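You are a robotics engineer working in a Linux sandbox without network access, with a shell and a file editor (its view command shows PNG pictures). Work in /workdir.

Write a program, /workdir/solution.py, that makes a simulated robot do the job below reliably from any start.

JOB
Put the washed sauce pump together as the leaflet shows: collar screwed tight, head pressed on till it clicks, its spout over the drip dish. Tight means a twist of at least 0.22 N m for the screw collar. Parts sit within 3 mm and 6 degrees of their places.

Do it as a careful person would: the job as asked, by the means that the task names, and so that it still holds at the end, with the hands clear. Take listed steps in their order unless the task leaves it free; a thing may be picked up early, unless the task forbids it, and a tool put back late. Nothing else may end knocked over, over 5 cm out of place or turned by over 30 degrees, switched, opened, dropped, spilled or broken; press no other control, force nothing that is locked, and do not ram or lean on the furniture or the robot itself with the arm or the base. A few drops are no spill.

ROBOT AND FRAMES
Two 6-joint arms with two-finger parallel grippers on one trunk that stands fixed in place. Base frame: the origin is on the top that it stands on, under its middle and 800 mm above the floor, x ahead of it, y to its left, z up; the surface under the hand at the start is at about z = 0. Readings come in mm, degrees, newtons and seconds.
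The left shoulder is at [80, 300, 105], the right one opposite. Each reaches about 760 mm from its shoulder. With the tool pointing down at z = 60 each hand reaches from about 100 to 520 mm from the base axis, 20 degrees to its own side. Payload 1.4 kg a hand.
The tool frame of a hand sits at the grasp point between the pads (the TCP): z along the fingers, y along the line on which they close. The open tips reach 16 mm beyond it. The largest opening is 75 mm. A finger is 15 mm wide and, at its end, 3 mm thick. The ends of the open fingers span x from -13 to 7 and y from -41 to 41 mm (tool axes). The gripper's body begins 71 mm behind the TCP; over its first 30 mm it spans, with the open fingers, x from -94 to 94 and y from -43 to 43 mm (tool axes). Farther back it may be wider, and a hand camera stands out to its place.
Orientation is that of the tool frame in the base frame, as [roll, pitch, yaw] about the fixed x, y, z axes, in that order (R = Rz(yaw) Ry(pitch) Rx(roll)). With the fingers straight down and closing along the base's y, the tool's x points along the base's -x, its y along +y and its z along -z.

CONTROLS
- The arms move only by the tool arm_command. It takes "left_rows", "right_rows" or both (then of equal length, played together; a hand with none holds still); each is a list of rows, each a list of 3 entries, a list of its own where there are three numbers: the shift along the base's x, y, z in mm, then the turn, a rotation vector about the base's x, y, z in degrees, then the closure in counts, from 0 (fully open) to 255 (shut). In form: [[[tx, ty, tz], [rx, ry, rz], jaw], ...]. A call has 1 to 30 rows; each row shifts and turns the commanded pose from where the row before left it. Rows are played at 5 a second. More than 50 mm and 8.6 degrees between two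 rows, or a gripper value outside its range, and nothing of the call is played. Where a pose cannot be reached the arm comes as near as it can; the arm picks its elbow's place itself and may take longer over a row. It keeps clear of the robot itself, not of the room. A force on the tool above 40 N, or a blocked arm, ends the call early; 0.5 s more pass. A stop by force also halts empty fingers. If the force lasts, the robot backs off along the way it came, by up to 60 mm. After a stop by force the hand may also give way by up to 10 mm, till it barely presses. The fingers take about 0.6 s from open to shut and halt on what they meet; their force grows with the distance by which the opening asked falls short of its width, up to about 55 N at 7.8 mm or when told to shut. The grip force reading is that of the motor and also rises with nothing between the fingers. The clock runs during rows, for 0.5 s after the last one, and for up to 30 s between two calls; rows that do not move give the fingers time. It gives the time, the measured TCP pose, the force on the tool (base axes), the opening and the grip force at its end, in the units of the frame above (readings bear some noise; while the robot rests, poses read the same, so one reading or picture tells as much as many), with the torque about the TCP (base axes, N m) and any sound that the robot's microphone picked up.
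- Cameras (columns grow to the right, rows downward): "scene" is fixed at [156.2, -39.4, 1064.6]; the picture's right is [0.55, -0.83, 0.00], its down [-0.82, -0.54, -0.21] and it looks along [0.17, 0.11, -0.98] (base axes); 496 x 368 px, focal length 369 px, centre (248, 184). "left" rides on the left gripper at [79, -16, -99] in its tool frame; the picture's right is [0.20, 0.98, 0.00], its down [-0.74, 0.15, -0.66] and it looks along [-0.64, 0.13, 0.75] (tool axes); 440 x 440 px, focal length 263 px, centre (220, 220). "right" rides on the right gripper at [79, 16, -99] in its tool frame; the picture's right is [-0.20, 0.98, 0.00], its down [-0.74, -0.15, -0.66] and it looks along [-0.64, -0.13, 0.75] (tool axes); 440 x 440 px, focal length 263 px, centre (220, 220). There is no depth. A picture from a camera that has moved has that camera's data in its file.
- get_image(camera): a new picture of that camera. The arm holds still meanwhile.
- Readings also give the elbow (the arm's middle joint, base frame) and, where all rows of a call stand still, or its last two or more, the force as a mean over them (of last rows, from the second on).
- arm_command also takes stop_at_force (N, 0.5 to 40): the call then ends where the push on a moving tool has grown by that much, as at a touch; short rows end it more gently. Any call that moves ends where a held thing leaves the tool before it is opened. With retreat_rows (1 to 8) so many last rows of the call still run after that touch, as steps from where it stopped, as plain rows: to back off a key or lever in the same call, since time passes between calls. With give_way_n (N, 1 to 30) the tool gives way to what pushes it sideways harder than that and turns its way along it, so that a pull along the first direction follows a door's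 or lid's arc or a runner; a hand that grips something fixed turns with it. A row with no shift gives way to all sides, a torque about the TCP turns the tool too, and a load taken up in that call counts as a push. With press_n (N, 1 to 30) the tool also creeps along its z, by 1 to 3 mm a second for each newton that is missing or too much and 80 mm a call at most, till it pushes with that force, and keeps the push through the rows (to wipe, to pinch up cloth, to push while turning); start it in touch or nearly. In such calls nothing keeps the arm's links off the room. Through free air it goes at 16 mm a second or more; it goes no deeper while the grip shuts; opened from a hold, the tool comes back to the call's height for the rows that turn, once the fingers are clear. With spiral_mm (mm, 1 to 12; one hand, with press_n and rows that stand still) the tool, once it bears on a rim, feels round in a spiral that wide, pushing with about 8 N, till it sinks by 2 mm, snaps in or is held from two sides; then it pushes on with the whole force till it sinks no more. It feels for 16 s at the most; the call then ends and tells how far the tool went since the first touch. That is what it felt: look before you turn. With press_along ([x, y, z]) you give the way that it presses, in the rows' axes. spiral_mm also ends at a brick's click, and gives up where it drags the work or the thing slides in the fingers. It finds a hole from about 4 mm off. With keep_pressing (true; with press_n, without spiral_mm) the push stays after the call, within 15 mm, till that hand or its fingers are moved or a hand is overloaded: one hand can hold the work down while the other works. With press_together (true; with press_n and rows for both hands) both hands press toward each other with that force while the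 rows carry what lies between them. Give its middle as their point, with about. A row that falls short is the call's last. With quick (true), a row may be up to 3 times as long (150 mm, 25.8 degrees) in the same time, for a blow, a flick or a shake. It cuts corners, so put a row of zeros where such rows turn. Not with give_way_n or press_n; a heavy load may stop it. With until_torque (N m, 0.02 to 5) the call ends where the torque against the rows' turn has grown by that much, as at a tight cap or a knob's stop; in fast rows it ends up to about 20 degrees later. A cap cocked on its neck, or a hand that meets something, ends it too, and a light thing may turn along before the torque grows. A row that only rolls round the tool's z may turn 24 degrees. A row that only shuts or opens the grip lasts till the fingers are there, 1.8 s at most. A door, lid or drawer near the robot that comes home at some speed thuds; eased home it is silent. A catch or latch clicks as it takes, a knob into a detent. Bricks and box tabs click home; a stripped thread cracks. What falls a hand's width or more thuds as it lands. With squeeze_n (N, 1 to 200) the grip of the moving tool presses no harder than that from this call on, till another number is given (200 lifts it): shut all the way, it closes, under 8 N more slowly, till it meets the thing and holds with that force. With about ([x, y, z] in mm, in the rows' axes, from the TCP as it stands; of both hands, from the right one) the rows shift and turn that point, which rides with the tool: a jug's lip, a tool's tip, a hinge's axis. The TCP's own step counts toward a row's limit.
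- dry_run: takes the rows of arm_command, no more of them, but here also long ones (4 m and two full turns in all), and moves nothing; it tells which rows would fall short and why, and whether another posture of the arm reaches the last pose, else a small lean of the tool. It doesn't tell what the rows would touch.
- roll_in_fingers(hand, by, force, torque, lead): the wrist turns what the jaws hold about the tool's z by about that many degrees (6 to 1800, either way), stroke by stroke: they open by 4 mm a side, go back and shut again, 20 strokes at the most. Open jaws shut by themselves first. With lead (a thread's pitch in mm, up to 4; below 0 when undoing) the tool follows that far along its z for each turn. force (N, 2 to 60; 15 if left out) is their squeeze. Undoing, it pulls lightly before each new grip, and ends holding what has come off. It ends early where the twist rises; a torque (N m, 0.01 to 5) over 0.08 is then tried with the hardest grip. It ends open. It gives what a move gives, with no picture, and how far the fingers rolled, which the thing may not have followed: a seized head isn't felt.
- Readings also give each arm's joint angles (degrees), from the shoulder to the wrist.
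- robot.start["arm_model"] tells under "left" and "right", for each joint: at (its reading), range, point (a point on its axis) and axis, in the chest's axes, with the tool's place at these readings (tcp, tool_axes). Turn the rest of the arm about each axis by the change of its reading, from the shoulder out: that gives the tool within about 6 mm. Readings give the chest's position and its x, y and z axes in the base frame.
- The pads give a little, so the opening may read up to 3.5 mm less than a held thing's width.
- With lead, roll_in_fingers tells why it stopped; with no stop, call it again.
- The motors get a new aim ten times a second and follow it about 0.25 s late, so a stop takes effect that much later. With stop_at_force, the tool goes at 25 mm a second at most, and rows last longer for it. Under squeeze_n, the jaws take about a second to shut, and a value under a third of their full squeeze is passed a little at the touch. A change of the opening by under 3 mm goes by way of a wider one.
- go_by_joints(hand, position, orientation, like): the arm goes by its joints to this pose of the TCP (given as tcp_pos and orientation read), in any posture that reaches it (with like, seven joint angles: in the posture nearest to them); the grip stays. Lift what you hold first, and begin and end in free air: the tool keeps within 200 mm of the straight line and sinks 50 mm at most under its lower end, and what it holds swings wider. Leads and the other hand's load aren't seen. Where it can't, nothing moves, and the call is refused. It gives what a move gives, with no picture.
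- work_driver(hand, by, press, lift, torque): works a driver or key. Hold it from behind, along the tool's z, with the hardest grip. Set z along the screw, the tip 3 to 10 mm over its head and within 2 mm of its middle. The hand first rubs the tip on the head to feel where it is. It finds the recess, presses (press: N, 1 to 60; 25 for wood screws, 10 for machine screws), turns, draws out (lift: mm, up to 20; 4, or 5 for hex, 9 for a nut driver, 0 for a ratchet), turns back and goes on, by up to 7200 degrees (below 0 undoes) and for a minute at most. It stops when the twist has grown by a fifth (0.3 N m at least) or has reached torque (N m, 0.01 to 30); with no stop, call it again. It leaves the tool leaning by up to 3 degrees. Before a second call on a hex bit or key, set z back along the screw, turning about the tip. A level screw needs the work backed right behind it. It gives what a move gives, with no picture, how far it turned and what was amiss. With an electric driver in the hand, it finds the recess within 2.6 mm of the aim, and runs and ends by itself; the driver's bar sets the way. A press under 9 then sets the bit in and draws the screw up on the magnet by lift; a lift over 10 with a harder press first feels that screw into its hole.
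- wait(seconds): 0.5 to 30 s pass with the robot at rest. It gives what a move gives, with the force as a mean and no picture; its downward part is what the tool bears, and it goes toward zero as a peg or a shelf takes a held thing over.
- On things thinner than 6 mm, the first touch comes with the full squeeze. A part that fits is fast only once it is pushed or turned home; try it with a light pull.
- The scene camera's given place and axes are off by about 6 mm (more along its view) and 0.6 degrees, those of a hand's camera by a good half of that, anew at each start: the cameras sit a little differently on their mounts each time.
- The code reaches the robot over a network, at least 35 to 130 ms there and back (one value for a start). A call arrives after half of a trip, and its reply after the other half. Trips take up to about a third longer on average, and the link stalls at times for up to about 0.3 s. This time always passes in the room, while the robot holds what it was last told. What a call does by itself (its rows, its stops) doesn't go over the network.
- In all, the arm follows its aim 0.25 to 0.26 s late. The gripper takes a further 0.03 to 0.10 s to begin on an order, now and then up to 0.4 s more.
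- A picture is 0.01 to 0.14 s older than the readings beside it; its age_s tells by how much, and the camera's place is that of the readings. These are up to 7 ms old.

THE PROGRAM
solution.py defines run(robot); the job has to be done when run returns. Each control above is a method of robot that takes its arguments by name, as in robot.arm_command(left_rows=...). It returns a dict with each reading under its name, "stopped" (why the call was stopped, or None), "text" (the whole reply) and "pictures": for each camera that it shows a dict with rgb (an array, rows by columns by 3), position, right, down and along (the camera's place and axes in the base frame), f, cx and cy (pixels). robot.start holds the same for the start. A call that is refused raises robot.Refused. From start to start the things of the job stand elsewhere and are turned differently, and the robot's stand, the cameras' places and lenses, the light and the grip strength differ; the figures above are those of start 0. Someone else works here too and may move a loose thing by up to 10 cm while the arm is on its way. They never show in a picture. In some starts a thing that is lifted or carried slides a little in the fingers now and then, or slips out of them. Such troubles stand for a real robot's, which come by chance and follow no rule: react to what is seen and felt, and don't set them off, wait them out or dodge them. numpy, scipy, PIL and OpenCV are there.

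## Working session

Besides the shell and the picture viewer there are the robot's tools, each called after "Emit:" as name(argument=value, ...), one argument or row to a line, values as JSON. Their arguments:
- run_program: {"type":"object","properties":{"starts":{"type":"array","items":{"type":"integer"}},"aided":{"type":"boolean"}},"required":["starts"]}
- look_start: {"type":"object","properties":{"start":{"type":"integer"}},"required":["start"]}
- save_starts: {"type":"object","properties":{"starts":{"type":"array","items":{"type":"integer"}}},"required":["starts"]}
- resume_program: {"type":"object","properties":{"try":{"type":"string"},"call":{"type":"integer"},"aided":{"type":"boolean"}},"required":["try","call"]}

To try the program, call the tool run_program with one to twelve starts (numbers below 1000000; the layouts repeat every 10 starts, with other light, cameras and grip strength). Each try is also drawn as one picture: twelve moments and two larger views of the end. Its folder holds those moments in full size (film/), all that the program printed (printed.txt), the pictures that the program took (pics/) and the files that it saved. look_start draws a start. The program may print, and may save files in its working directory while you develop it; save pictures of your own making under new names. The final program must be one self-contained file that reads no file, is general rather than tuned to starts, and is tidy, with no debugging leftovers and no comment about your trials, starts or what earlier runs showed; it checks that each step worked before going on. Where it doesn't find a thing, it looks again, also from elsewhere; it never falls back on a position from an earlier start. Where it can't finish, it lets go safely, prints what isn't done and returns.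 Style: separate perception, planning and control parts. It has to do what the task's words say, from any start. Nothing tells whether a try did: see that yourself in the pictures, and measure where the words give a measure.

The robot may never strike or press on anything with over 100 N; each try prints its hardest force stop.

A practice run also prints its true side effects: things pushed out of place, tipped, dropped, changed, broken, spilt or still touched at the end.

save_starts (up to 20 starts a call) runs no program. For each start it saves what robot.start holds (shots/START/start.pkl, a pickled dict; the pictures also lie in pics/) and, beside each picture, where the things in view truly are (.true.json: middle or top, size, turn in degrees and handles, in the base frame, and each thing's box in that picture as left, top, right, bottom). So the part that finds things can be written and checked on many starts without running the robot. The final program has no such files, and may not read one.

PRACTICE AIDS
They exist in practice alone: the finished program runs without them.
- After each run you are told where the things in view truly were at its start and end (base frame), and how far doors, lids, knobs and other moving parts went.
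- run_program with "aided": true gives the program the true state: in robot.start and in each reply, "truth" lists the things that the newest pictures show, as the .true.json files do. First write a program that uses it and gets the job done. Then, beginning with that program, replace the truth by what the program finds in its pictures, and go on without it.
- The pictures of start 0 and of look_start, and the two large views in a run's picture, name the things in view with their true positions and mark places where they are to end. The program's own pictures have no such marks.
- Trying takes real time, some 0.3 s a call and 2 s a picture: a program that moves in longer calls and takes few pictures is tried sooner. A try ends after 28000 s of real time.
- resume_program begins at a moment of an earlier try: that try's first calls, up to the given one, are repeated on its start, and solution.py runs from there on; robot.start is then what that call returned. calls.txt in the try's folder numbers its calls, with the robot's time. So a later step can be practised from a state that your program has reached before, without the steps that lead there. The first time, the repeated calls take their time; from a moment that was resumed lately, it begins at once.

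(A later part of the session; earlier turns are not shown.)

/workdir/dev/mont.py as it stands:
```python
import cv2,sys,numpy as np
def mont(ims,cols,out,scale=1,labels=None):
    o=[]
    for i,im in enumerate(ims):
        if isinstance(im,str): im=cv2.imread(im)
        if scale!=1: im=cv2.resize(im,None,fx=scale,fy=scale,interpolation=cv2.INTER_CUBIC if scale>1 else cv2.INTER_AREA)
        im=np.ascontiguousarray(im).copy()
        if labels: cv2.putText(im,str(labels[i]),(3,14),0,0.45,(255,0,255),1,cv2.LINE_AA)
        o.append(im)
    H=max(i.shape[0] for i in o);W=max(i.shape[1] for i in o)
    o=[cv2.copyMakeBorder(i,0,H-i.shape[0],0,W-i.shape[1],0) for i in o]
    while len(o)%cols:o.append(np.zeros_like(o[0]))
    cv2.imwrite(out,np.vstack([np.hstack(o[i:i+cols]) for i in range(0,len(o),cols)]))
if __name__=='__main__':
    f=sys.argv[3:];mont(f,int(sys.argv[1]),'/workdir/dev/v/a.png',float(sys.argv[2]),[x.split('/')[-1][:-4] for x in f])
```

```bash
cd /workdir/dev && head -c 29000 src/60_plan.py
```

```text
# =====================================================================================
# Planning: room to move, grasps, views and routes
# =====================================================================================

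class NoWay(Trouble):
    """The arm cannot get there."""


@lru_cache(maxsize=None)
def hand_balls(gap):
    """Balls (x, y, z, radius) around the gripper and its camera; all but the fingertips have some slack."""
    finger = [(x, 1.5, 14.5, 1.8) for x in (-10, -2.5, 5)] + [(x, 2.5, 4, 2.5) for x in (-15, -5, 5)] + \
        [(x, 4, -10, 5) for x in (-23, -10, 3)] + [(x, 7, -25, 9) for x in (-33, -16, 0)] + \
        [(x, 11, -45, 14) for x in (-46, -24, -2)]
    balls = [(x, side * (gap / 2 + y), z, r) for x, y, z, r in finger for side in (1, -1)]
    balls += [(x, y, -84, 27) for x in (-72, -40, -6) for y in (-40, 0, 40)]
    balls += [(-44, 0, z, 44) for z in (-125, -166, -200)]
    return np.array(balls + [(82, 14, -104, 24), (82, -14, -104, 24), (45, 0, -112, 24)])


def arm_balls(hand, q, gap):
    """Centres and radii of balls around an arm, for any number of postures."""
    points, axes, tool = chain(hand, q)
    shoulder, elbow, wrist, hub = (points[..., j, :] for j in range(1, 5))
    bracket = elbow + 55 * unit(np.cross(wrist - elbow, axes[..., 2, :]))
    links = [bracket + t * (wrist - bracket) for t in (0, 0.25, 0.5, 0.75, 1)]
    links += [0.4 * shoulder + 0.6 * elbow, elbow, hub, hub + 70 * axes[..., 4, :]]
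    balls = hand_balls(round(gap))
    return np.concatenate([tool(balls[:, :3]), np.stack(links, -2)], -2), np.r_[balls[:, 3], [50] * len(links)]


MOUNTS = Shape().drum(45, 0, 1100, (30, 0)).drum(72, 0, 150, ARM_BASE["left"][:2]).drum(72, 0, 150, ARM_BASE["right"][:2])
LEAFLET = Shape().box(400, 620, -100, 330, (200, 0))
LEFT_BORDER = Shape().box(900, 400, -100, 1000, (330, 520)).drum(42, 0, 60, (-50, 255)).box(290, 60, 0, 32, (165, 248))


class Room:
    """All that one arm has to keep clear of, as things stand now or with the other arm parked."""

    def __init__(self, belief, hand, without=(), parked=False):
        self.hand, self.belief = hand, belief
        board = belief.pose("board").p
        self.obstacles = [(MOUNTS, Pose()), (RISER, Pose(board)), (LEFT_BORDER, Pose(board)),
                          (LEAFLET, Pose((board[0] + 215, board[1] - 50, CLOTH_Z), spin(1, rad(15))))]
        self.obstacles += [(SHAPES[name], belief.pose(name)) for name in belief.things()
                           if name not in without and belief.root(name) != hand]
        self.load = [belief.value[name](SHAPES[name].cloud) for name in belief.things()
                     if name not in without and belief.parent[name] == hand]
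        other = other_hand(hand)
        centres, radii = arm_balls(other, PARKED[other] if parked else belief.joints[other], belief.gaps[other])
        self.other = centres[radii > 12], radii[radii > 12] + 15

    def distance(self, points, radii):
        """For each ball, its least distance to anything."""
        least = points[..., 2].copy()
        for shape, pose in self.obstacles:
            local = pose.local(points)
            near = norm(local - shape.middle, axis=-1) - shape.extent - radii < 40
            if near.any():
                least[near] = np.minimum(least[near], shape.distance(local[near]))
        apart = cdist(points.reshape(-1, 3), self.other[0]) - self.other[1]
        return np.minimum(least, apart.min(1).reshape(least.shape)) - radii

    def distances(self, q, gap, floor=-np.inf):
        """How far the balls of the arm and its load stay from everything in these true postures, and above a floor."""
        points, radii = arm_balls(self.hand, q, gap)
        for cloud in self.load:
            points = np.concatenate([points, forward(self.hand, q)(cloud)], -2)
            radii = np.r_[radii, np.zeros(len(cloud))]
        shoulder, elbow = np.moveaxis(chain(self.hand, q)[0][..., 1:3, None, :], -3, 0)
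        out, along = points - shoulder, unit(elbow - shoulder)
        upper_arm = norm(out - along * (out * along).sum(-1, keepdims=True).clip(0, LINKS[1, 2]), axis=-1) - 52
        apart = np.minimum(self.distance(points, radii), np.where(radii < 30, upper_arm - radii, np.inf))
        return np.concatenate([apart, points[..., 2] - radii - floor], -1)

    def clearance(self, q, gap, floor):
        return self.distances(q, gap, floor).min(-1)

    def merit(self, stages, slant=0.3):
        """Rates candidates that each pass through some stages of (tool poses, gap). Unfit ones get -inf.

        The line on which the fingers close may slant by so much.
        """
        postures, margins = zip(*(inverse(self.hand, tool) for tool, _ in stages))
        margin = np.degrees(np.min(margins, 0))
        fit = (margin > 1) & (np.abs(np.array(postures) - postures[0]).max((0, -1)) < rad(50))
        fit &= (np.abs(stages[0][0].R[..., 2, 1]) <= slant) & (wrist_reach(self.hand, np.array(postures)).min(0) > 55)
        tips, body = np.full(margin.shape, 3.0), np.full(margin.shape, 12.0)
        for q, (_, gap) in zip(postures, stages):
            if fit.any():
                distances = self.distances(q[fit], gap)
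                tips[fit] = np.minimum(tips[fit], distances[:, :FINGERTIP_BALLS].min(1))
                body[fit] = np.minimum(body[fit], distances[:, FINGERTIP_BALLS:].min(1))
                fit &= np.minimum(tips, body) > -3
        merit = np.interp(margin, (1, 4, 14), (-3, 1, 3.5)) + np.interp(tips, (-3, 0.5, 3), (-7, 0, 1)) + \
            np.interp(body, (-3, 0.5, 12), (-7, 0, 3))
        return np.where(fit, merit, -np.inf)

    def route(self, goal, gap, floor):
        """Postures (as read) by which the arm gets to `goal` above the loose things, with as much room as there is."""
        error = self.belief.value[self.hand][OFFSET]
        ends = np.array([self.belief.joints[self.hand], goal])
        at_ends, tips = self.distances(ends + error, gap, floor), forward(self.hand, ends).p
        for seed, (room, growth) in enumerate(((20, 0.2), (14, 0.1), (9, 0.04), (5, 0))):
            def free(q):
                away = cdist(forward(self.hand, q).p, tips) + 100 * cdist(q, ends)
                needed = np.minimum(room, (at_ends - 2 + growth * away[..., None]).min(1))
                return (self.distances(q + error, gap, floor) >= needed).all(1) & (wrist_reach(self.hand, q) > 50)

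            path = connect(ends, self.waypoints(ends, seed), free)
            if path:
                return path
        raise NoWay(f"the {self.hand} arm finds no free way")

    def waypoints(self, ends, seed):
        """Postures above and behind both ends, and random ones in between."""
        random, tools = np.random.default_rng(seed), forward(self.hand, ends)
        near = [inverse(self.hand, tools.moved(up * UP - back * tools.axis))[0]
                for up, back in ((30, 0), (60, 0), (100, 0), (20, 40), (60, 60))]
        between = ends[0] + np.outer(random.uniform(-0.2, 1.2, 600).clip(0, 1), ends[1] - ends[0])
        scatter = random.standard_normal((600, 6)) * random.uniform(0.05, 0.5, (600, 1))
        nodes = np.vstack([*near, PARKED[self.hand], between + scatter])
        return nodes[(np.minimum(nodes - JOINT_LOW, JOINT_HIGH - nodes) > rad(3)).all(1)]


def connect(ends, nodes, free):
    """The cheapest chain of straight, free joint moves from one end to the other; None if there is none."""
    def passable(a, b):
        return free(np.linspace(a, b, 3 + int(np.abs(a - b).max() / rad(1.5)))).all()

    if passable(*ends):
        return [ends[1]]
    nodes = np.vstack([ends, nodes[free(nodes)][:90]])
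    cost, checked = cdist(nodes * JOINT_EFFORT, nodes * JOINT_EFFORT) ** 1.2 + 0.15, set()
    for _ in range(300):
        before = dijkstra(cost, indices=1, return_predecessors=True)[1]
        if before[0] < 0:
            break
        path = [0]
        while path[-1] != 1:
            path.append(before[path[-1]])
        for a, b in zip(path, path[1:]):
            if (a, b) not in checked and not passable(nodes[a], nodes[b]):
                cost[a, b] = cost[b, a] = 0
                break
            checked.add((a, b))
        else:
            return list(nodes[path[1:]])
    return None


FINGERTIP_BALLS = 18
TRAVEL_Z, SURVEY_Z = 85.0, 150.0
JOINT_EFFORT = np.array([1, 1, 1, 0.6, 0.6, 0.3])
PARKED = {"left": inverse("left", Pose((275, 305, 385), tool_axes(0, rad(-62))))[0],
          "right": inverse("right", Pose((255, -400, 290), tool_axes(rad(-20), rad(-42))))[0]}


def other_hand(hand):
    return HANDS[hand == "left"]


@dataclass(frozen=True)
class Grip:
    """A way to hold a part: across `width` at `height` on the z axis of a frame in it, `bite` beyond the TCP.

    The pads lay the part's axes named in `squares` parallel to them; `across` limits the headings by their cosine.
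    """
    width: float
    height: float
    bite: float
    bonus: float = 0.0
    squares: tuple = (2,)
    across: tuple = (0.0, 1.0)
    pad_x: float = -3.0
    frame: Pose = Pose()

    @property
    def point(self):
        return self.frame(self.height * UP)

    @property
    def opening(self):
        return min(self.width + 22, FULL_OPENING)


@dataclass(frozen=True)
class Part:
    """Where a part belongs on its base. It first meets something `entry` above that seat and is let go `drop` above."""
    base: str
    seat: tuple
    entry: float
    drop: float
    symmetry: int
    grips: tuple
    over_stem: bool = False


ROUND = 36
PARTS = {
    "dish": Part("stand", (*POCKET_AT, 7.5), 7, 0, 2,
                 (Grip(68.7, 19.5, 7, 1, (1, 2), (0, 0.01)), Grip(68.7, 19.5, 10, 0, (1, 2), (0, 0.01)),
                  Grip(48.5, 19.5, 7, 1, (0, 2), (0.999, 1)))),
    "lid": Part("stand", (*PAN_AT, 90), 10, 0, 2, (Grip(38.8, 23, 8, 1), Grip(38.8, 24, 10))),
    "barrel": Part("lid", (0, 0, -56), 85, 14, ROUND, (Grip(37.3, 86.5, 6, 1, ()), Grip(27.3, 68, 6))),
    "ball": Part("barrel", (0, 0, 4), 84, 85, ROUND,
                 (Grip(14, 7, 11, 1, (), pad_x=-1), Grip(14, 7, 12, 0, (), pad_x=1))),
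    "spring": Part("barrel", (0, 0, 20), 68, 53, ROUND, (Grip(18.4, 31, 6, 1), Grip(18.4, 32, 10))),
    "piston": Part("barrel", (0, 0, 60), 28, 0, ROUND, (Grip(10, 62, 4, 1), Grip(10, 62, 11))),
    "collar": Part("lid", (0, 0, 26), 39, 0, ROUND, (Grip(52.3, 12, 6, 1), Grip(52.3, 12, 9)), True),
    "head": Part("stand", (*PAN_AT, 152), 13, 0, 1,
                 (Grip(39, 27.5, 4, 1, (), (0, 0.7)), Grip(39, 27.5, 4, 0, (), (0.7, 1))), True),
}
PASSING_GRIPS = {"dish": (Grip(68.7, 9, 7, 0, (1, 2), (0, 0.01)), Grip(48.5, 9, 7, 1, (0, 2), (0.999, 1))),
                 "collar": (Grip(52.3, 8, 6),),
                 "head": tuple(Grip(9.7, 44, bite, 13 - bite, (1,), frame=Pose(21 * UP, spin(0, np.pi / 2)))
                               for bite in (12, 13))}
COLLAR_TIGHT_Z, HEAD_CATCH, HEAD_DEPTH = 17.5, 6.0, 16.5
HEADINGS = rad(np.arange(ROUND) * 360 / ROUND)
LEANS = rad([-165, -150, -130, -115, -100, -90, -80, -70, -60, -50, -43, -36, -30, -24, -17, -10, 0, 10, 20, 35, 45, 55,
             65, 80, 95, 110, 120, 130, 150, 165, 180])
HOVER, STAND_OFF, BACK_OFF, LIFT = 7.0, 55.0, 35.0, 45.0


def seat_error(belief, name):
    """How a part lies against its seat: its shift, its tilt, and its turn from the nearest way that fits."""
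    part = PARTS[name]
    pose = (belief.pose(part.base) @ Pose(part.seat)).inv() @ belief.pose(name)
    turn = 0.0 if part.symmetry == ROUND else wrap(pose.yaw, 2 * np.pi / part.symmetry)
    return pose.p, np.arccos(min(pose.axis[2], 1)), turn


@dataclass
class Grasp:
    merit: float = -np.inf
    hand: str = None
    grip: Grip = None
    tool: Pose = None


def grasp_poses(grip):
    """Tool poses in the part's frame, by lean and heading."""
    R = tool_axes(HEADINGS[None], LEANS[:, None])
    return grip.frame @ Pose(grip.height * UP - R @ (grip.pad_x, 0, grip.bite), R)


@lru_cache(maxsize=None)
def grasp_merits(name, grip):
    """Rates the grasps on the part alone: only the pads may touch it, and the spout should not block the view."""
    balls = hand_balls(round(grip.width + 3))
    fit = (SHAPES[name].distance(grasp_poses(grip)(balls[:, :3])) - balls[:, 3]).min(-1) > -0.5
    fit &= (grip.across[0] <= np.abs(np.cos(HEADINGS))) & (np.abs(np.cos(HEADINGS)) <= grip.across[1])
    merits = np.where(fit, grip.bonus - np.minimum(4 * (LEANS[:, None] - rad(-10)) ** 2, 3), -np.inf)
    if name == "head" and grip in PARTS[name].grips:
        eyes = grasp_poses(grip)(MOUNT["left"].p * (1, 0, 1))
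        merits -= 3 * (np.abs(np.arctan2(eyes[..., 0], -eyes[..., 1])) < rad(27))
    return merits


def backed(tool, distance):
    return tool.moved(-distance * tool.axis)


def sunk(point):
    """How much lower than on the cloth a part lies that is gripped at this point."""
    return max(CLOTH_Z + 5 - point[2], 0)


def pick_merits(room, pose, grip):
    """Rates the grasps on a part that lies at `pose`, by lean and heading."""
    tools, lower = pose @ grasp_poses(grip), sunk(pose(grip.point))
    stages = [(backed(tools, d), grip.opening) for d in (0, 15, 35, STAND_OFF + lower)]
    stages += [(tools.moved(h * UP), grip.width) for h in (LIFT / 2, LIFT + lower)]
    return room.merit(stages) - 30 * tools.R[..., 2, 1] ** 2


def place_merits(room, grip, tools, axis, entry, drop):
    """Rates tool poses that have the part on its seat."""
    last = tools.moved(drop * axis)
    stages = [(tools.moved(h * axis), grip.width) for h in (drop, (drop + entry) / 2, entry + HOVER + 12)]
    return room.merit(stages + [(backed(last, d), grip.opening) for d in (0, 15, BACK_OFF)])


def seat_merits(room, name, grip):
    """Rates the grasps by how well they let the part be put on its seat."""
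    part = PARTS[name]
    seat = room.belief.pose(part.base) @ Pose(part.seat)
    merits = place_merits(room, grip, seat @ grasp_poses(grip), seat.axis, part.entry, part.drop)
    return np.max([np.roll(merits, shift, 1) for shift in range(0, ROUND, ROUND // part.symmetry)], 0)


def best_grasp(name, merits):
    """The best grasp on a part, given ratings of the room that the arm has, by (hand, grip)."""
    merits = {(hand, grip): merit + grasp_merits(name, grip) for (hand, grip), merit in merits.items()}
    hand, grip = max(merits, key=lambda key: merits[key].max())
    choice = np.unravel_index(merits[hand, grip].argmax(), merits[hand, grip].shape)
    return Grasp(merits[hand, grip][choice], hand, grip, grasp_poses(grip)[choice])


def surface_under(belief, points):
    """The height of the board or the cloth under each set of points; NaN across an edge."""
    board = belief.pose("board")
    beyond = np.abs(board.local(points)[..., :2]).max(-1) - BOARD_SIZE / 2
    on_cloth = (beyond > 2) & (points[..., 0] > board.p[0] - 125) & (np.abs(points[..., 1] - board.p[1]) < 300)
    return np.select([(beyond < -2).all(-1), on_cloth.all(-1)], [BOARD_Z, CLOTH_Z], np.nan)


def footprint(cloud):
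    """Points round and all over the ground that a thing covers."""
    hull = ConvexHull(cloud[:, :2])
    rim = cloud[hull.vertices, :2]
    rim = np.vstack([np.linspace(a, b, 1 + int(norm(b - a) / 12), endpoint=False)
                     for a, b in zip(rim, np.roll(rim, 1, 0))])
    grid = np.mgrid[-96:97:12, -96:97:12].reshape(2, -1).T
    inside = (grid @ hull.equations[:, :2].T + hull.equations[:, 2]).max(1) < -4
    return np.pad(np.vstack([rim, grid[inside]]), ((0, 0), (0, 1)))


def free_spots(belief, name, attitude, count):
    """Some well-spread places between the arms to set the part down, each with the turns that fit there."""
    room, board, spots = Room(belief, "left", [name], parked=True), belief.pose("board").p, []
    cloud = Pose(np.zeros((ROUND, 3)), spin(2, HEADINGS))(footprint(attitude(SHAPES[name].cloud)))
    sizes = np.zeros(cloud.shape[1])
    for x in np.arange(-110, 170, 15):
        for y in np.arange(-250, 130, 15):
            points = cloud + (board[0] + x, board[1] + y, 0)
            heights = surface_under(belief, points)
            if np.isfinite(heights).any():
                z = np.nanmax(heights)
                low, middle, high = (room.distance(points + (BOARD_Z + h) * UP, sizes).min(1) for h in (6, 18, 40))
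                clear = (heights == z) & (low > 5.5) & (middle > 12) & (high > 15)
                if clear.any():
                    spot = standing(board[0] + x, board[1] + y, z)
                    spots.append((norm(spot.p[:2] - (330, 20)) - 2 * clear.sum() - 3 * high[clear].mean(), spot, clear))
    chosen = []
    for _, spot, clear in sorted(spots, key=lambda entry: entry[0]):
        if all(norm(spot.p - other.p) > 35 for other, _ in chosen):
            chosen.append((spot, clear))
    return chosen[:count]


def stopovers(belief, name, overturned):
    """Poses in which the part may be set down, each with the turns about its own axis that fit."""
    found = free_spots(belief, name, Pose(), 14)
    if overturned and name in FALLEN:
        for spot, clear in free_spots(belief, name, FALLEN[name][0], 4):
            found += [(spot @ Pose(R=spin(2, heading)) @ FALLEN[name][0], np.ones(ROUND, bool))
                      for heading in HEADINGS[::3][clear[::3]]]
    return found


def fresh_pick_merits(rooms, name, grips, failed):
    """Rates the grasps on a loose part by (hand, grip), lower where they are like ones that failed."""
    picking = {(hand, grip): pick_merits(room, room.belief.pose(name), grip)
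               for hand, room in rooms.items() for grip in grips}
    for grasp in failed:
        shun(picking, grasp, (0.5, 2.5))
    return picking


def shun(merits, grasp, penalties):
    """Lowers the ratings of a hand's grasps: by the first penalty if unlike the given one, up to the second."""
    for hand, grip in merits:
        likeness = (grasp_poses(grip).R * grasp.tool.R).sum((-1, -2))
        merits[hand, grip] -= (hand == grasp.hand) * np.interp(likeness, (2.3, 3), penalties)


def plan_transfer(belief, name, failed):
    """A grasp that takes the part to its seat, or to the other hand, or to a spot (also returned) on the way."""
    rooms = {hand: Room(belief, hand, [name], parked=True) for hand in HANDS}
    picking = fresh_pick_merits(rooms, name, PARTS[name].grips, failed)
    ways = list(picking)
    seating = {way: seat_merits(rooms[way[0]], name, way[1]) for way in ways}
    best = best_grasp(name, {way: picking[way] + seating[way] for way in ways})
    if best.merit > 8:
        return best, None
    overturned = belief.pose(name).axis[2] < 0.7
    if overturned and name in PASSING_GRIPS:
        with suppress(NoWay):
            return plan_passing(belief, name, fresh_pick_merits(rooms, name, PASSING_GRIPS[name], failed)), None
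    merit, goal = best.merit + 3, None
    for spot, clear in stopovers(belief, name, overturned):
        there = {way: pick_merits(rooms[way[0]], spot, way[1]) for way in ways}
        for turn in np.flatnonzero(clear):
            first, second = (best_grasp(name, {way: other[way] + np.roll(there[way], -turn, 1) for way in ways})
                             for other in (picking, seating))
            both = min(first.merit + 3, second.merit) + 0.1 * (first.merit + second.merit - 26)
            if both > merit:
                merit, best, goal = both, first, spot @ Pose(R=spin(2, HEADINGS[turn]))
    if not np.isfinite(best.merit):
        raise Trouble(f"neither hand can take the {name} to its place")
    return best, goal


def hands_apart(tools, gap, other_tool, other_gap):
    """For each tool pose, how far that hand stays from another one."""
    balls, others = hand_balls(round(gap)), hand_balls(round(other_gap))
    centres = tools(balls[:, :3])
    apart = (cdist(centres.reshape(-1, 3), other_tool(others[:, :3])) - others[:, 3]).min(1)
    return (apart.reshape(centres.shape[:-1]) - balls[:, 3]).min(-1)


def plan_meeting(belief, name, held):
    """A pose in the air where the other hand can take over a part that is held by this grasp, and how it does."""
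    taker, random = other_hand(held.hand), np.random.default_rng(0)
    rooms = {hand: Room(belief, hand, [name], parked=True) for hand in HANDS}
    places = Pose(random.uniform((240, -130, 150), (420, 170, 280), (12000, 3)),
                  Rotation.from_quat(random.standard_normal((12000, 4))).as_matrix())
    leaving = [(backed(held.tool, d), held.grip.width + 24) for d in (0, 15, BACK_OFF)]
    giving = rooms[held.hand].merit([(places @ tool, gap) for tool, gap in leaving], 1) - places.p[:, 2] / 80
    places, giving = places[giving > 3], giving[giving > 3]
    taking = {}
    for grip in PARTS[name].grips:
        tools = grasp_poses(grip)
        apart = np.min([hands_apart(backed(tools, d), grip.opening, held.tool, held.grip.width) for d in (0, 20, 45)] +
                       [hands_apart(tools, grip.width, *stage) for stage in leaving], 0)
        onward = np.maximum(seat_merits(rooms[taker], name, grip), np.where(np.abs(LEANS) < rad(37), -4, -20)[:, None])
        taking[taker, grip] = np.where(apart > 3, onward + np.interp(apart, (3, 20), (0, 5)), -np.inf)
    own, sizes = arm_balls(held.hand, inverse(held.hand, places @ held.tool)[0], held.grip.width)
    best = (-np.inf,)
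    for _ in range(25 if len(giving) else 0):
        grasp = best_grasp(name, taking)
        shun(taking, grasp, (0, 1.5))
        tools = places @ grasp.tool
        merits = rooms[taker].merit([(backed(tools, d), grasp.grip.opening) for d in (0, STAND_OFF)], 1)
        other, radii = arm_balls(taker, inverse(taker, tools)[0], grasp.grip.opening)
        links = norm(own[:, sizes > 40, None] - other[:, None, radii > 40], axis=-1).min((1, 2))
        merits += giving + grasp.merit + np.interp(links, (110, 170), (-20, 0))
        best = max(best, (merits.max(), places[merits.argmax()], grasp), key=lambda entry: entry[0])
    if best[0] < 0:
        raise NoWay(f"the hands cannot pass the {name} between them")
    return best[1:]


def plan_passing(belief, name, picking):
    """A grasp on an overturned part from which the other hand can take it over the right way up."""
    for _ in range(8):
        grasp = best_grasp(name, picking)
        shun(picking, grasp, (0.5, 4))
        if np.isfinite(grasp.merit):
            with suppress(NoWay):
                plan_meeting(belief, name, grasp)
                return grasp
    raise NoWay(f"the {name} cannot be turned over")


def plan_rest(belief, name, hand, grip):
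    """A free spot on which a hand can set down the part that it holds."""
    room, best = Room(belief, hand, [name], parked=True), (-np.inf, None)
    for spot, clear in stopovers(belief, name, True):
        poses = spot @ Pose(np.zeros((clear.sum(), 3)), spin(2, HEADINGS[clear]))
        merits = place_merits(room, grip, poses @ belief.value[name].inv(), UP, 6, 0) + 6 * spot.axis[2]
        best = max(best, (merits.max(), poses[merits.argmax()]), key=lambda entry: entry[0])
    if best[1] is None:
        raise NoWay(f"there is no room to set the {name} down")
    return best[1]


def plan_strokes(belief, grip):
    """Hand, lean and the first and last heading (in the lid's frame) of the longest stroke round the collar."""
    tools = belief.pose("lid") @ Pose(belief.value["collar"].p) @ grasp_poses(grip)
    best = (0,)
    for hand in HANDS:
        merits = Room(belief, hand, ["collar"], parked=True).merit(
            [(tools, FULL_OPENING), (tools.moved(-4 * UP), FULL_OPENING), (backed(tools, BACK_OFF), FULL_OPENING)])
        q = inverse(hand, tools)[0]
        for least in (3, 0, -4):
            fit = (merits > least) & (np.abs(q - np.roll(q, 1, 1)).max(-1) < rad(25))
            for i, j in np.argwhere(fit):
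                steps = np.roll(fit[i], -j)[:15].cumprod().sum() - 1
                if steps > 2:
                    best = max(best, (20 + 2 * least + steps - 6 * abs(LEANS[i]), hand, LEANS[i],
                                      HEADINGS[j] + HEADINGS[steps], HEADINGS[j]))
    if len(best) == 1:
        raise Trouble("neither hand can turn the collar")
    return best[1:]


def view_poses(hand, targets, distances, random):
    """Random tool poses whose camera has the targets in the free part of its picture."""
    count = len(targets)
    R = tool_axes(random.uniform(-np.pi, np.pi, count), random.uniform(rad(-60), rad(50), count)) @ \
        spin(0, random.normal(0, 0.2, count))
    sight = unit(np.c_[random.uniform(-0.3, 0.3, count), random.uniform(-0.5, -0.25, count), np.ones(count)])
    away = -(R @ MOUNT[hand].R @ sight[..., None])[..., 0]
    tools = Pose(targets + distances[:, None] * away - R @ MOUNT[hand].p, R)
    q, margin = inverse(hand, tools)
    fit = (margin > rad(7)) & (wrist_reach(hand, q) > 70)
    return tools[fit], q[fit], away[fit], distances[fit]


def plan_view(belief, hand, name, target, prefer, keep_off=()):
    """Readings at which the hand's camera sees a thing at `target`. `prefer` rates the directions to look from."""
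    random, count, room = np.random.default_rng(2), 30000, Room(belief, hand)
    screens = [(shape, at) for shape, at, _ in belief.blockers(hand, name)
               if shape.distance(at.local(target)) > 3 and norm(at.p - belief.pose(hand).p) > 1]
    tools, q, away, distance = view_poses(hand, np.tile(target, (count, 1)), random.uniform(130, 400, count), random)
    merit = prefer(away) - distance / 100 - 0.3 * norm((q - belief.joints[hand]) * JOINT_EFFORT, axis=1)
    eyes = target + distance[:, None] * away
    for batch in np.array_split(np.argsort(-merit), 1 + len(merit) // 300):
        for i in batch[room.clearance(q[batch], FULL_OPENING, TRAVEL_Z) > 22]:
            points, radii = arm_balls(hand, q[i], FULL_OPENING)
            if all((cdist(points, centres) - radii[:, None] - sizes).min() > 35 for centres, sizes in keep_off) and \
                    not any(shape.hides(at.local(target[None]), at.local(eyes[i]), 1.0)[0] for shape, at in screens):
                return belief.readings_for(hand, tools[i])
    raise NoWay(f"the {hand} camera has no view of that")


def plan_survey(belief, hands, cells, count, floor, distances, seed):
    """Postures, as (hand, readings), from which the cameras together see the cells best."""
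    random, views = np.random.default_rng(seed), []
    screens = [(shape, at) for shape, at, _ in belief.blockers("scene") if shape in (SHAPES["stand"], RISER)]
    for hand in hands:
        tools, q, _, _ = view_poses(hand, random.choice(cells, 9000), random.uniform(*distances, 9000), random)
        for i in np.flatnonzero(Room(belief, hand, parked=True).clearance(q[:900], FULL_OPENING, floor) > 25):
            camera = tools[i] @ MOUNT[hand]
            local, rays = camera.local(cells), camera.p - cells
            x, y = local[:, :2].T / np.maximum(local[:, 2], 1)
            free = (np.abs(x) < 0.78) & (y > -0.78) & ((y < -0.2) | ((np.abs(x) < 0.2) & (y < 0.35)))
            for shape, pose in screens:
                free &= ~shape.hides(pose.local(cells), pose.local(camera.p), 0)
            nearness = np.exp(-(norm(rays, axis=1) / (1.25 * distances[1])) ** 2)
            views.append((hand, q[i], free * np.maximum(unit(rays)[:, 2], 0) ** 1.5 * nearness))
    need, chosen = np.ones(len(cells)), []
    for _ in range(count if views else 0):
        hand, q, quality = max(views, key=lambda view: view[2] @ need)
        need = need * (1 - quality) ** 2.5
        chosen.append((hand, q))
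        views = [view for view in views if view[0] != hand or np.abs(view[1] - q).max() > rad(25)] or views
    return chosen
```

```bash
cd /workdir/dev && cat rp.py zo.py ed.py build.sh fakeall.sh; cat x_drop.py; cat wrap.py | head -120; ls /workdir/runs | tail -15
```

```text
"""Loads the shots of a full run from its tape."""
from tp import *
import glob
def shots_of(run):
    T=tape(run);o=[];last=T[0][2];truth={}
    def pic(n,c,r): return dict(r['pictures'][c],rgb=np.ascontiguousarray(cv2.imread(f'/workdir/runs/{run}/raw/{n:03d}_{c}.png')[...,::-1]))
    for n,(name,k,r) in enumerate(T):
        if 'left_tcp_pos' in r: last=r
        for x in r.get('truth',[]):
            if x['name'] in TN: truth[TN[x['name']]]=x
        if name in('get_image','start'):
            for c in r['pictures']:
                s=Shot(c,pic(n,c,r),{h:read_joints(last,h) for h in HANDS},{h:last[h+'_finger_gap'] for h in HANDS});s.n=n;s.truth=dict(truth);o.append(s)
    return o
def fresh(shots):
    sc=[s for s in shots if s.camera=='scene'][0];B=Belief(sc.joints,given_camera(sc.data))
    for s in shots[:3]:
        if s.camera in HANDS: B.see_fingers(s.picture())
    return B
def belief_at(run,n):
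    d=pickle.load(open(glob.glob(f'/workdir/runs/{run}/ov/{n:03d}_*.pkl')[0],'rb'));B=Belief(d['joints'],Pose())
    for k in ('joints','gaps','slot','parent'): setattr(B,k,d[k])
    B.value={k:Pose(*v) if isinstance(v,tuple) else v for k,v in d['value'].items()};m=max(s.stop for s in B.slot.values());B.P=np.zeros((m,m));B.seen=d['seen'];return B
def errs(B):
    for h in HANDS:
        e=B.value[h];c=B.value[h+' camera'].twist_from(MOUNT[h])
        print('  ',h[0],'off',fmt(np.degrees(e[OFFSET])),'sag',fmt(np.degrees(e[SAG]),2),'base',fmt(e[BASE][:3]),fmt(np.degrees(e[BASE][3:])),'tip',fmt(e[TIP][:3]),'cam',fmt(c[:3]),fmt(np.degrees(c[3:])))
"""zo.py RUN thing x,y,z half scale cols n...: raw crops around a point of a thing with thin overlay."""
from rp import *
from mont import mont
run,name=sys.argv[1:3];pt=np.array(eval(sys.argv[3]),float);half=float(sys.argv[4]);size=int(sys.argv[5]);cols=int(sys.argv[6]);O=[];Lb=[];cache={}
for a in sys.argv[7:]:
    r,n=(a.split(':') if ':' in a else (run,a));n=int(n)
    if r not in cache: cache[r]={s.n:s for s in shots_of(r)}
    s=cache[r][n];B=belief_at(r,n);pic=s.picture();cam=B.pose(s.camera+' camera');loc=cam.local(B.pose(name)(pt));c=pic.project(loc);h=half*pic.f/loc[2];k=size/(2*h)
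    M=np.array([[k,0,size/2-k*c[0]],[0,k,size/2-k*c[1]]]);im=cv2.warpAffine(s.data['rgb'][...,::-1],M,(size,size),flags=cv2.INTER_CUBIC)
    for t in B.things():
        ol=Outline(pic,cam,SHAPES[t],B.pose(t),B.blockers(s.camera,t))
        if len(ol):
            for p in ol.place(np.zeros(6))[0]: cv2.circle(im,tuple(int(round(v)) for v in M@np.r_[p,1]),1,(0,255,0) if B.seen.get(t) else (0,255,255),-1)
    O.append(im);Lb.append(r[-2:]+' %d %s'%(n,s.camera[0]))
mont(O,cols,'/workdir/dev/v/a.png',1,Lb)
def sub(p,*pairs):
    p='/workdir/dev/src/'+p if '/' not in p and p[0].isdigit() else p
    s=open(p).read()
    for a,b in zip(pairs[::2],pairs[1::2]):
        assert a in s,(p,a)
        s=s.replace(a,b)
    open(p,'w').write(s)
def cut(p,a,b,new):
    p='/workdir/dev/src/'+p if '/' not in p and p[0].isdigit() else p
    s=open(p).read();i=s.index(a);j=s.index(b,i) if b else len(s)
    open(p,'w').write(s[:i]+new+s[j:])
cd /workdir/dev
if [ "$1" = final ]; then cat src/[0-9]*.py > ../solution.py
else (cat src/[0-9]*.py util.py; echo "AIDED_INIT=${1:-0}"; cat wrap.py $2) > ../solution.py; fi
cd /workdir/dev; sh build.sh 0
for s in 0 2 4 6 8; do python3 fake.py $s; done > /tmp/a0 2>&1 & for s in 1 3 5 7 9; do python3 fake.py $s; done > /tmp/a1 2>&1; wait; cat /tmp/a0 /tmp/a1 | tr '\n' '|'; echo
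for s in 0 1 2 3 4 5 6 7 8 9; do echo $s $(grep -h "plan_transfer \[\|fit \|!!\|post_observer \[.*scene" /tmp/fake$s/trace.txt | cut -c9- | sed 's/-> plan_transfer//; s/,None//; s/[0-9.]*s$//; s/,(.*\]/ SPOT]/; s/fit //;s/left/L/;s/right/R/;s/ w[0-9]* b[0-9]*//; s/-> post_ob.*/NOOBS/;s/ lean/ /' | uniq); done

_travel, _run = Arms.travel, Job.run
def _r(job):
    Dev.rng = np.random.default_rng(int(abs(job.robot.start['pictures']['scene']['position'][0]) * 1000 + abs(job.robot.start['right_tcp_pos'][2]) * 10))
    Dev.drop = {n for n, p in dict(dish=.7, lid=.6, collar=.7, head=.8, barrel=.12, spring=.12, piston=.12).items() if Dev.rng.random() < p}
    say('DROPS', Dev.drop); _run(job)
def _t(A, hand, *a, **k):
    hold = Dev.job.hold
    if hold and hold.hand == hand and hold.name in Dev.drop:
        Dev.drop.remove(hold.name)
        def play(hand, postures, openings=None):
            del A.play
            n = int(Dev.rng.integers(0, 8)); op = [0] * n + [hold.grip.width + 10] * 3 + [0] * 4
            A.play(hand, np.vstack([postures] + [postures[-1:]] * 15)[:len(op)], op)
            raise Stopped('dev drop: the held thing left the tool')
        A.play = play
    _travel(A, hand, *a, **k)
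Arms.travel, Job.run = _t, _r


# ---- development wrapper ----
import os, pickle, time, traceback
class Tape:
    def __init__(s, robot):
        s.r, s.start, s.Refused, s.n, s.truth = robot, robot.start, robot.Refused, 0, {}
        s.f = open('tape.pkl', 'wb'); os.makedirs('raw', exist_ok=True); s.t = 0; s.keep('start', {}, robot.start)
    def keep(s, name, k, o):
        for x in o.get('truth', []): s.truth[x['name']] = x
        s.t = o.get('t', s.t); lean = dict(o, pictures={})
        for c, p in o['pictures'].items():
            cv2.imwrite('raw/%03d_%s.png' % (s.n, c), p['rgb'][..., ::-1]); lean['pictures'][c] = {a: b for a, b in p.items() if a != 'rgb'}
        pickle.dump((name, k, lean), s.f); s.f.flush()
    def __getattr__(s, name):
        def call(**k):
            s.n += 1; o = getattr(s.r, name)(**k); s.keep(name, k, o); return o
        return call
class Dev:
    quiet = False; depth = 0; out = None; job = None; hook = lambda: 0
def say(*a):
    print('%3d %4.0f ' % (Dev.job.robot.n, Dev.job.robot.t) + ' ' * Dev.depth + ' '.join(str(x) for x in a), file=Dev.out, flush=True)
def fmt(v, d=1): return '(' + ' '.join('%.*f' % (d, x) for x in np.ravel(v)) + ')'
def pfmt(p): return fmt(p.p) + fmt(np.degrees(log(swing(UP, p.axis)))[:2]) + '%.0f' % np.degrees(p.yaw)
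def brief(x):
    if isinstance(x, Hold): return x.name + ('' if x.seat is None or Dev.job.belief.parent[x.name] not in HANDS else '@' + pfmt(x.offset()))
    if isinstance(x, Grasp): return '%s m%.1f w%.0f b%.0f lean%.0f' % (x.hand, x.merit, x.grip.width, x.grip.bite, np.degrees(np.arctan2(x.tool.R[2, 0], -x.tool.R[2, 2])))
    if isinstance(x, Pose): return pfmt(x)
    if isinstance(x, Find): return '%.2f %s %s' % (x.rating, x.pose and pfmt(x.pose), 'leaning' * x.leaning)
    if isinstance(x, (float, np.floating)): return '%.2f' % x
    if isinstance(x, (str, int, bool, np.bool_, type(None))): return str(x)
    if isinstance(x, tuple): return '[' + ','.join(brief(y) for y in x) + ']'
    return '.'
def trace(owner, name):
    f = getattr(owner, name) if owner else globals()[name]
    def g(*a, **k):
        say(name, *[brief(x) for x in a[1:]]); Dev.depth += 1; t = time.process_time()
        try: r = f(*a, **k)
        except Exception as e: say('!!', type(e).__name__, e); raise
        finally: Dev.depth -= 1
        if r is not None and brief(r) != '.' or any(isinstance(x, Hold) for x in a): say('->', name, brief(r), *[brief(x) for x in a if isinstance(x, Hold)], '' if owner else '%.1fs' % (time.process_time() - t))
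        return r
    setattr(owner, name, g) if owner else globals().__setitem__(name, g)
def instrument():
    for n, f in list(vars(Job).items()):
        if callable(f) and n not in ('__init__', 'look', 'watch', 'run', 'confirm', 'free_hands', 'seated', 'persist', 'expect_seated'): trace(Job, n)
    Dev.hook()
    for n in ('plan_transfer', 'plan_strokes', 'locate', 'plan_view', 'plan_rest', 'plan_meeting'): trace(None, n)
    shows0, find0 = shows, Survey.find
    def shows1(*a):
        r = shows0(*a); say('shows', a[1], r); return r
    def find(S, *a, **k):
        Dev.quiet = True
        try: return find0(S, *a, **k)
        finally: Dev.quiet = False; truth_state()
    globals()['shows'], Survey.find = shows1, find
    cal0 = Survey.calibrate
    def cal(S): Dev.quiet = True; cal0(S)
    Survey.calibrate = cal
    look0, play0 = Belief.look, Arms.play
    def look(B, pic, upsets=None):
        if B is not Dev.job.belief or Dev.quiet: return look0(B, pic, upsets)
        before = {n: B.value[n] for n in B.things()}; seen = look0(B, pic, upsets); n = Dev.job.robot.n
        mv = {k: B.value[k].twist_from(v) for k, v in before.items()}
        say('look', pic.camera[0], ' '.join(k[:4] + (':%.2f/%d' % (m.support, m.count) if m else ':NO') + ('~' + fmt(np.r_[mv[k][:3], np.degrees(norm(mv[k][3:]))]) if m and (norm(mv[k][:3]) > 1 or norm(mv[k][3:]) > .02) else '') for k, m in seen.items() if m is not None))
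        if hasattr(pic, 'rgb'):
            cv2.imwrite('ov/%03d_%s.jpg' % (n, pic.camera), overlay(pic, B, seen), [1, 82])
            pickle.dump({k: v for k, v in vars(B).items() if k != 'P'} | {'value': {k: (v.p, v.R) if isinstance(v, Pose) else v for k, v in B.value.items()}, 'seen': {k: m and (m.support, m.count) for k, m in seen.items()}}, open('ov/%03d_%s.pkl' % (n, pic.camera), 'wb'))
        return seen
    def play(A, hand, postures, openings=None, **k):
        try: play0(A, hand, postures, openings, **k)
        finally:
            r = A.reply; e = forward(hand, A.belief.joints[hand]).twist_from(forward(hand, postures[-1])); snd = r.get('sound') or r.get('sounds') or r.get('heard') or ''
            say('.', hand[0], len(postures), 'at', fmt(A.belief.pose(hand).p), 'lag', fmt(e[:3]), fmt(np.degrees(e[3:])), 'F', fmt(r[hand + '_wrist_force']), 'T', fmt(r[hand + '_wrist_torque'], 2), 'gap', r[hand + '_finger_gap'], r[hand + '_finger_force'], k or '', r['stopped'] or '', snd, *[w for w in ('click', 'thud', 'crack') if w in r['text']])
    bear0, follow0 = Arms.bear, Belief.follow
    def bear(A, hand, point, *a):
        bear0(A, hand, point, *a); say('bear', *[fmt(x, 2) for x in a], '=>', *[fmt(x, 2) for x in A.exerted(hand, point)])
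    def follow(B, pic, name, upset):
        v = B.value[name]; follow0(B, pic, name, upset)
        if B.value[name] is not v: t = B.value[name].twist_from(v); say('UPSET', name, fmt(t[:3]), fmt(np.degrees(t[3:])))
    Belief.look, Arms.play, Arms.bear, Belief.follow = look, play, bear, follow
def truth_state():
    B = Dev.job.belief
    for x in Dev.job.robot.truth.values():
        n = TN.get(x['name'])
        if n and n in B.things() and 'size' in x:
            c = B.pose(n)((0, -33.5 if n == 'head' else 0, x['size'][2] / 2))
            say('  truth', n, x['centre'], x['yaw'], x['tilt'], 'belief off', fmt(c - x['centre']), 'rel', pfmt(B.value[n]))
        elif n: say('  truth', n, x['centre'], x.get('yaw'), x.get('tilt'))
def save_state(job, name):
    B, A = job.belief, job.arms
    pickle.dump(dict(n=job.robot.n, aim=A.aim, opening=A.opening, last=A.last_moved, belief=vars(B) | {'value': {k: (v.p, v.R) if isinstance(v, Pose) else v for k, v in B.value.items()}}), open('state_%s.pkl' % name, 'wb'))
def load_state(job, path):
    d = pickle.load(open(path, 'rb')); B, A = job.belief, job.arms; vars(B).update(d['belief'])
    B.value = {k: Pose(*v) if isinstance(v, tuple) else v for k, v in B.value.items()}; A.aim, A.opening, A.last_moved = d['aim'], d['opening'], d['last']
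def dev_run(robot):
    os.makedirs('ov', exist_ok=True); Dev.out = open('trace.txt', 'w'); tape = Tape(robot)
    instrument(); init0, fit0 = Job.__init__, Job.fit
    def init(job, r): Dev.job = job; init0(job, r)
    def fit(job, name):
        if job.hold is None and not os.path.exists('state_%s.pkl' % name): save_state(job, name)
        fit0(job, name); truth_state()
    Job.__init__, Job.fit = init, fit
    try: real_run(tape)
    except Exception: say(traceback.format_exc()); print(traceback.format_exc()[-300:])
    truth_state(); say('END cpu', time.process_time(), 'MB', __import__('resource').getrusage(0).ru_maxrss // 1024)
real_run, run = run, dev_run
013_start47
013_start48
013_start49
014_start46
015_start46
016_start50
016_start51
016_start52
016_start53
016_start54
016_start55
016_start56
016_start57
016_start58
016_start59
```

```bash
cd /workdir/dev && for r in 016_start51 016_start52 016_start57 016_start55; do echo $r; grep -n "take collar\|shows collar\|-> locate\|search collar" ../runs/$r/trace.txt | grep -n "collar" | cut -c1-110 | head -24; done
```

```text
016_start51
13:569:315  736  take collar left m14.3 w52 b6 lean-30
14:592:327  764  search collar True
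16:618:341  792  take collar left m1.2 w52 b6 lean-150
17:637:353  835   take collar right m11.7 w52 b6 lean-30
18:640:355  839    shows collar True
19:643:357  843    shows collar True
20:692:383  895  take collar right m15.5 w52 b6 lean-30
016_start52
11:635:334  700  take collar right m14.2 w52 b9 lean-30
12:659:347  732  search collar True
14:684:362  760  take collar right m13.1 w52 b6 lean-30
15:733:389  822  take collar left m14.0 w52 b6 lean-50
16:783:417  869  take collar left m13.5 w52 b6 lean-50
17:787:420  875   shows collar True
18:790:422  879   shows collar True
19:851:457  940  take collar right m14.5 w52 b6 lean-30
20:927:502 1026  take collar left m12.3 w52 b6 lean-50
21:980:531 1076  take collar right m13.6 w52 b6 lean-36
22:1033:561 1134  take collar left m11.8 w52 b6 lean-50
23:1085:590 1186  take collar right m12.7 w52 b6 lean-43
24:1143:623 1251  take collar left m12.0 w52 b6 lean-50
25:1193:651 1301  take collar right m12.2 w52 b6 lean-43
26:1553:895 1763  take collar right m12.5 w52 b6 lean-30
27:1556:897 1766   shows collar False
28:1562:899 1772  search collar False
30:1587:914 1806  take collar right m9.3 w52 b9 lean-30
016_start57
10:444:215  458  take collar right m14.0 w52 b9 lean-30
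11:468:228  490  search collar True
13:495:243  522  take collar left m-1.5 w52 b6 lean-165
14:513:255  564   take collar right m13.0 w52 b6 lean-30
15:516:257  571    shows collar True
16:519:259  574    shows collar True
17:565:284  628  take collar right m15.0 w52 b6 lean-30
18:617:314  682  take collar right m14.5 w52 b6 lean-30
19:667:342  736  take collar right m14.0 w52 b6 lean-30
20:723:372  796  take collar left m12.5 w52 b6 lean-80
21:775:400  845  take collar left m12.0 w52 b6 lean-70
22:827:430  905  take collar right m11.5 w52 b6 lean-30
23:877:458  958  take collar left m11.5 w52 b6 lean-70
24:934:490 1022  take collar right m12.0 w52 b6 lean-36
25:987:519 1076  take collar left m11.0 w52 b6 lean-80
26:1038:548 1131  take collar right m11.5 w52 b6 lean-36
27:1088:576 1183  take collar left m10.5 w52 b6 lean-80
28:1143:606 1244  take collar right m12.0 w52 b6 lean-30
29:1193:634 1295  take collar left m10.0 w52 b6 lean-80
30:1245:664 1350  take collar right m9.6 w52 b6 lean-30
31:1295:692 1403  take collar right m8.5 w52 b6 lean-80
32:1350:722 1462  take collar left m8.2 w52 b6 lean-60
33:1403:752 1515  take collar right m8.6 w52 b6 lean-30
34:1454:781 1571  take collar left m7.6 w52 b6 lean-60
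016_start55
11:511:257  566  take collar right m14.2 w52 b9 lean-30
12:535:270  598  search collar True
14:562:285  629  take collar left m2.5 w52 b6 lean-165
15:566:288  653   shows collar False
16:572:290  658  search collar False
18:596:304  682  take collar right m13.6 w52 b9 lean-30
```

```bash
cd /workdir/dev && python3 zo.py 016_start57 collar 0,0,10 45 300 3 246 248 257 259 016_start52:364 016_start52:366
```

```text
(no output)
```

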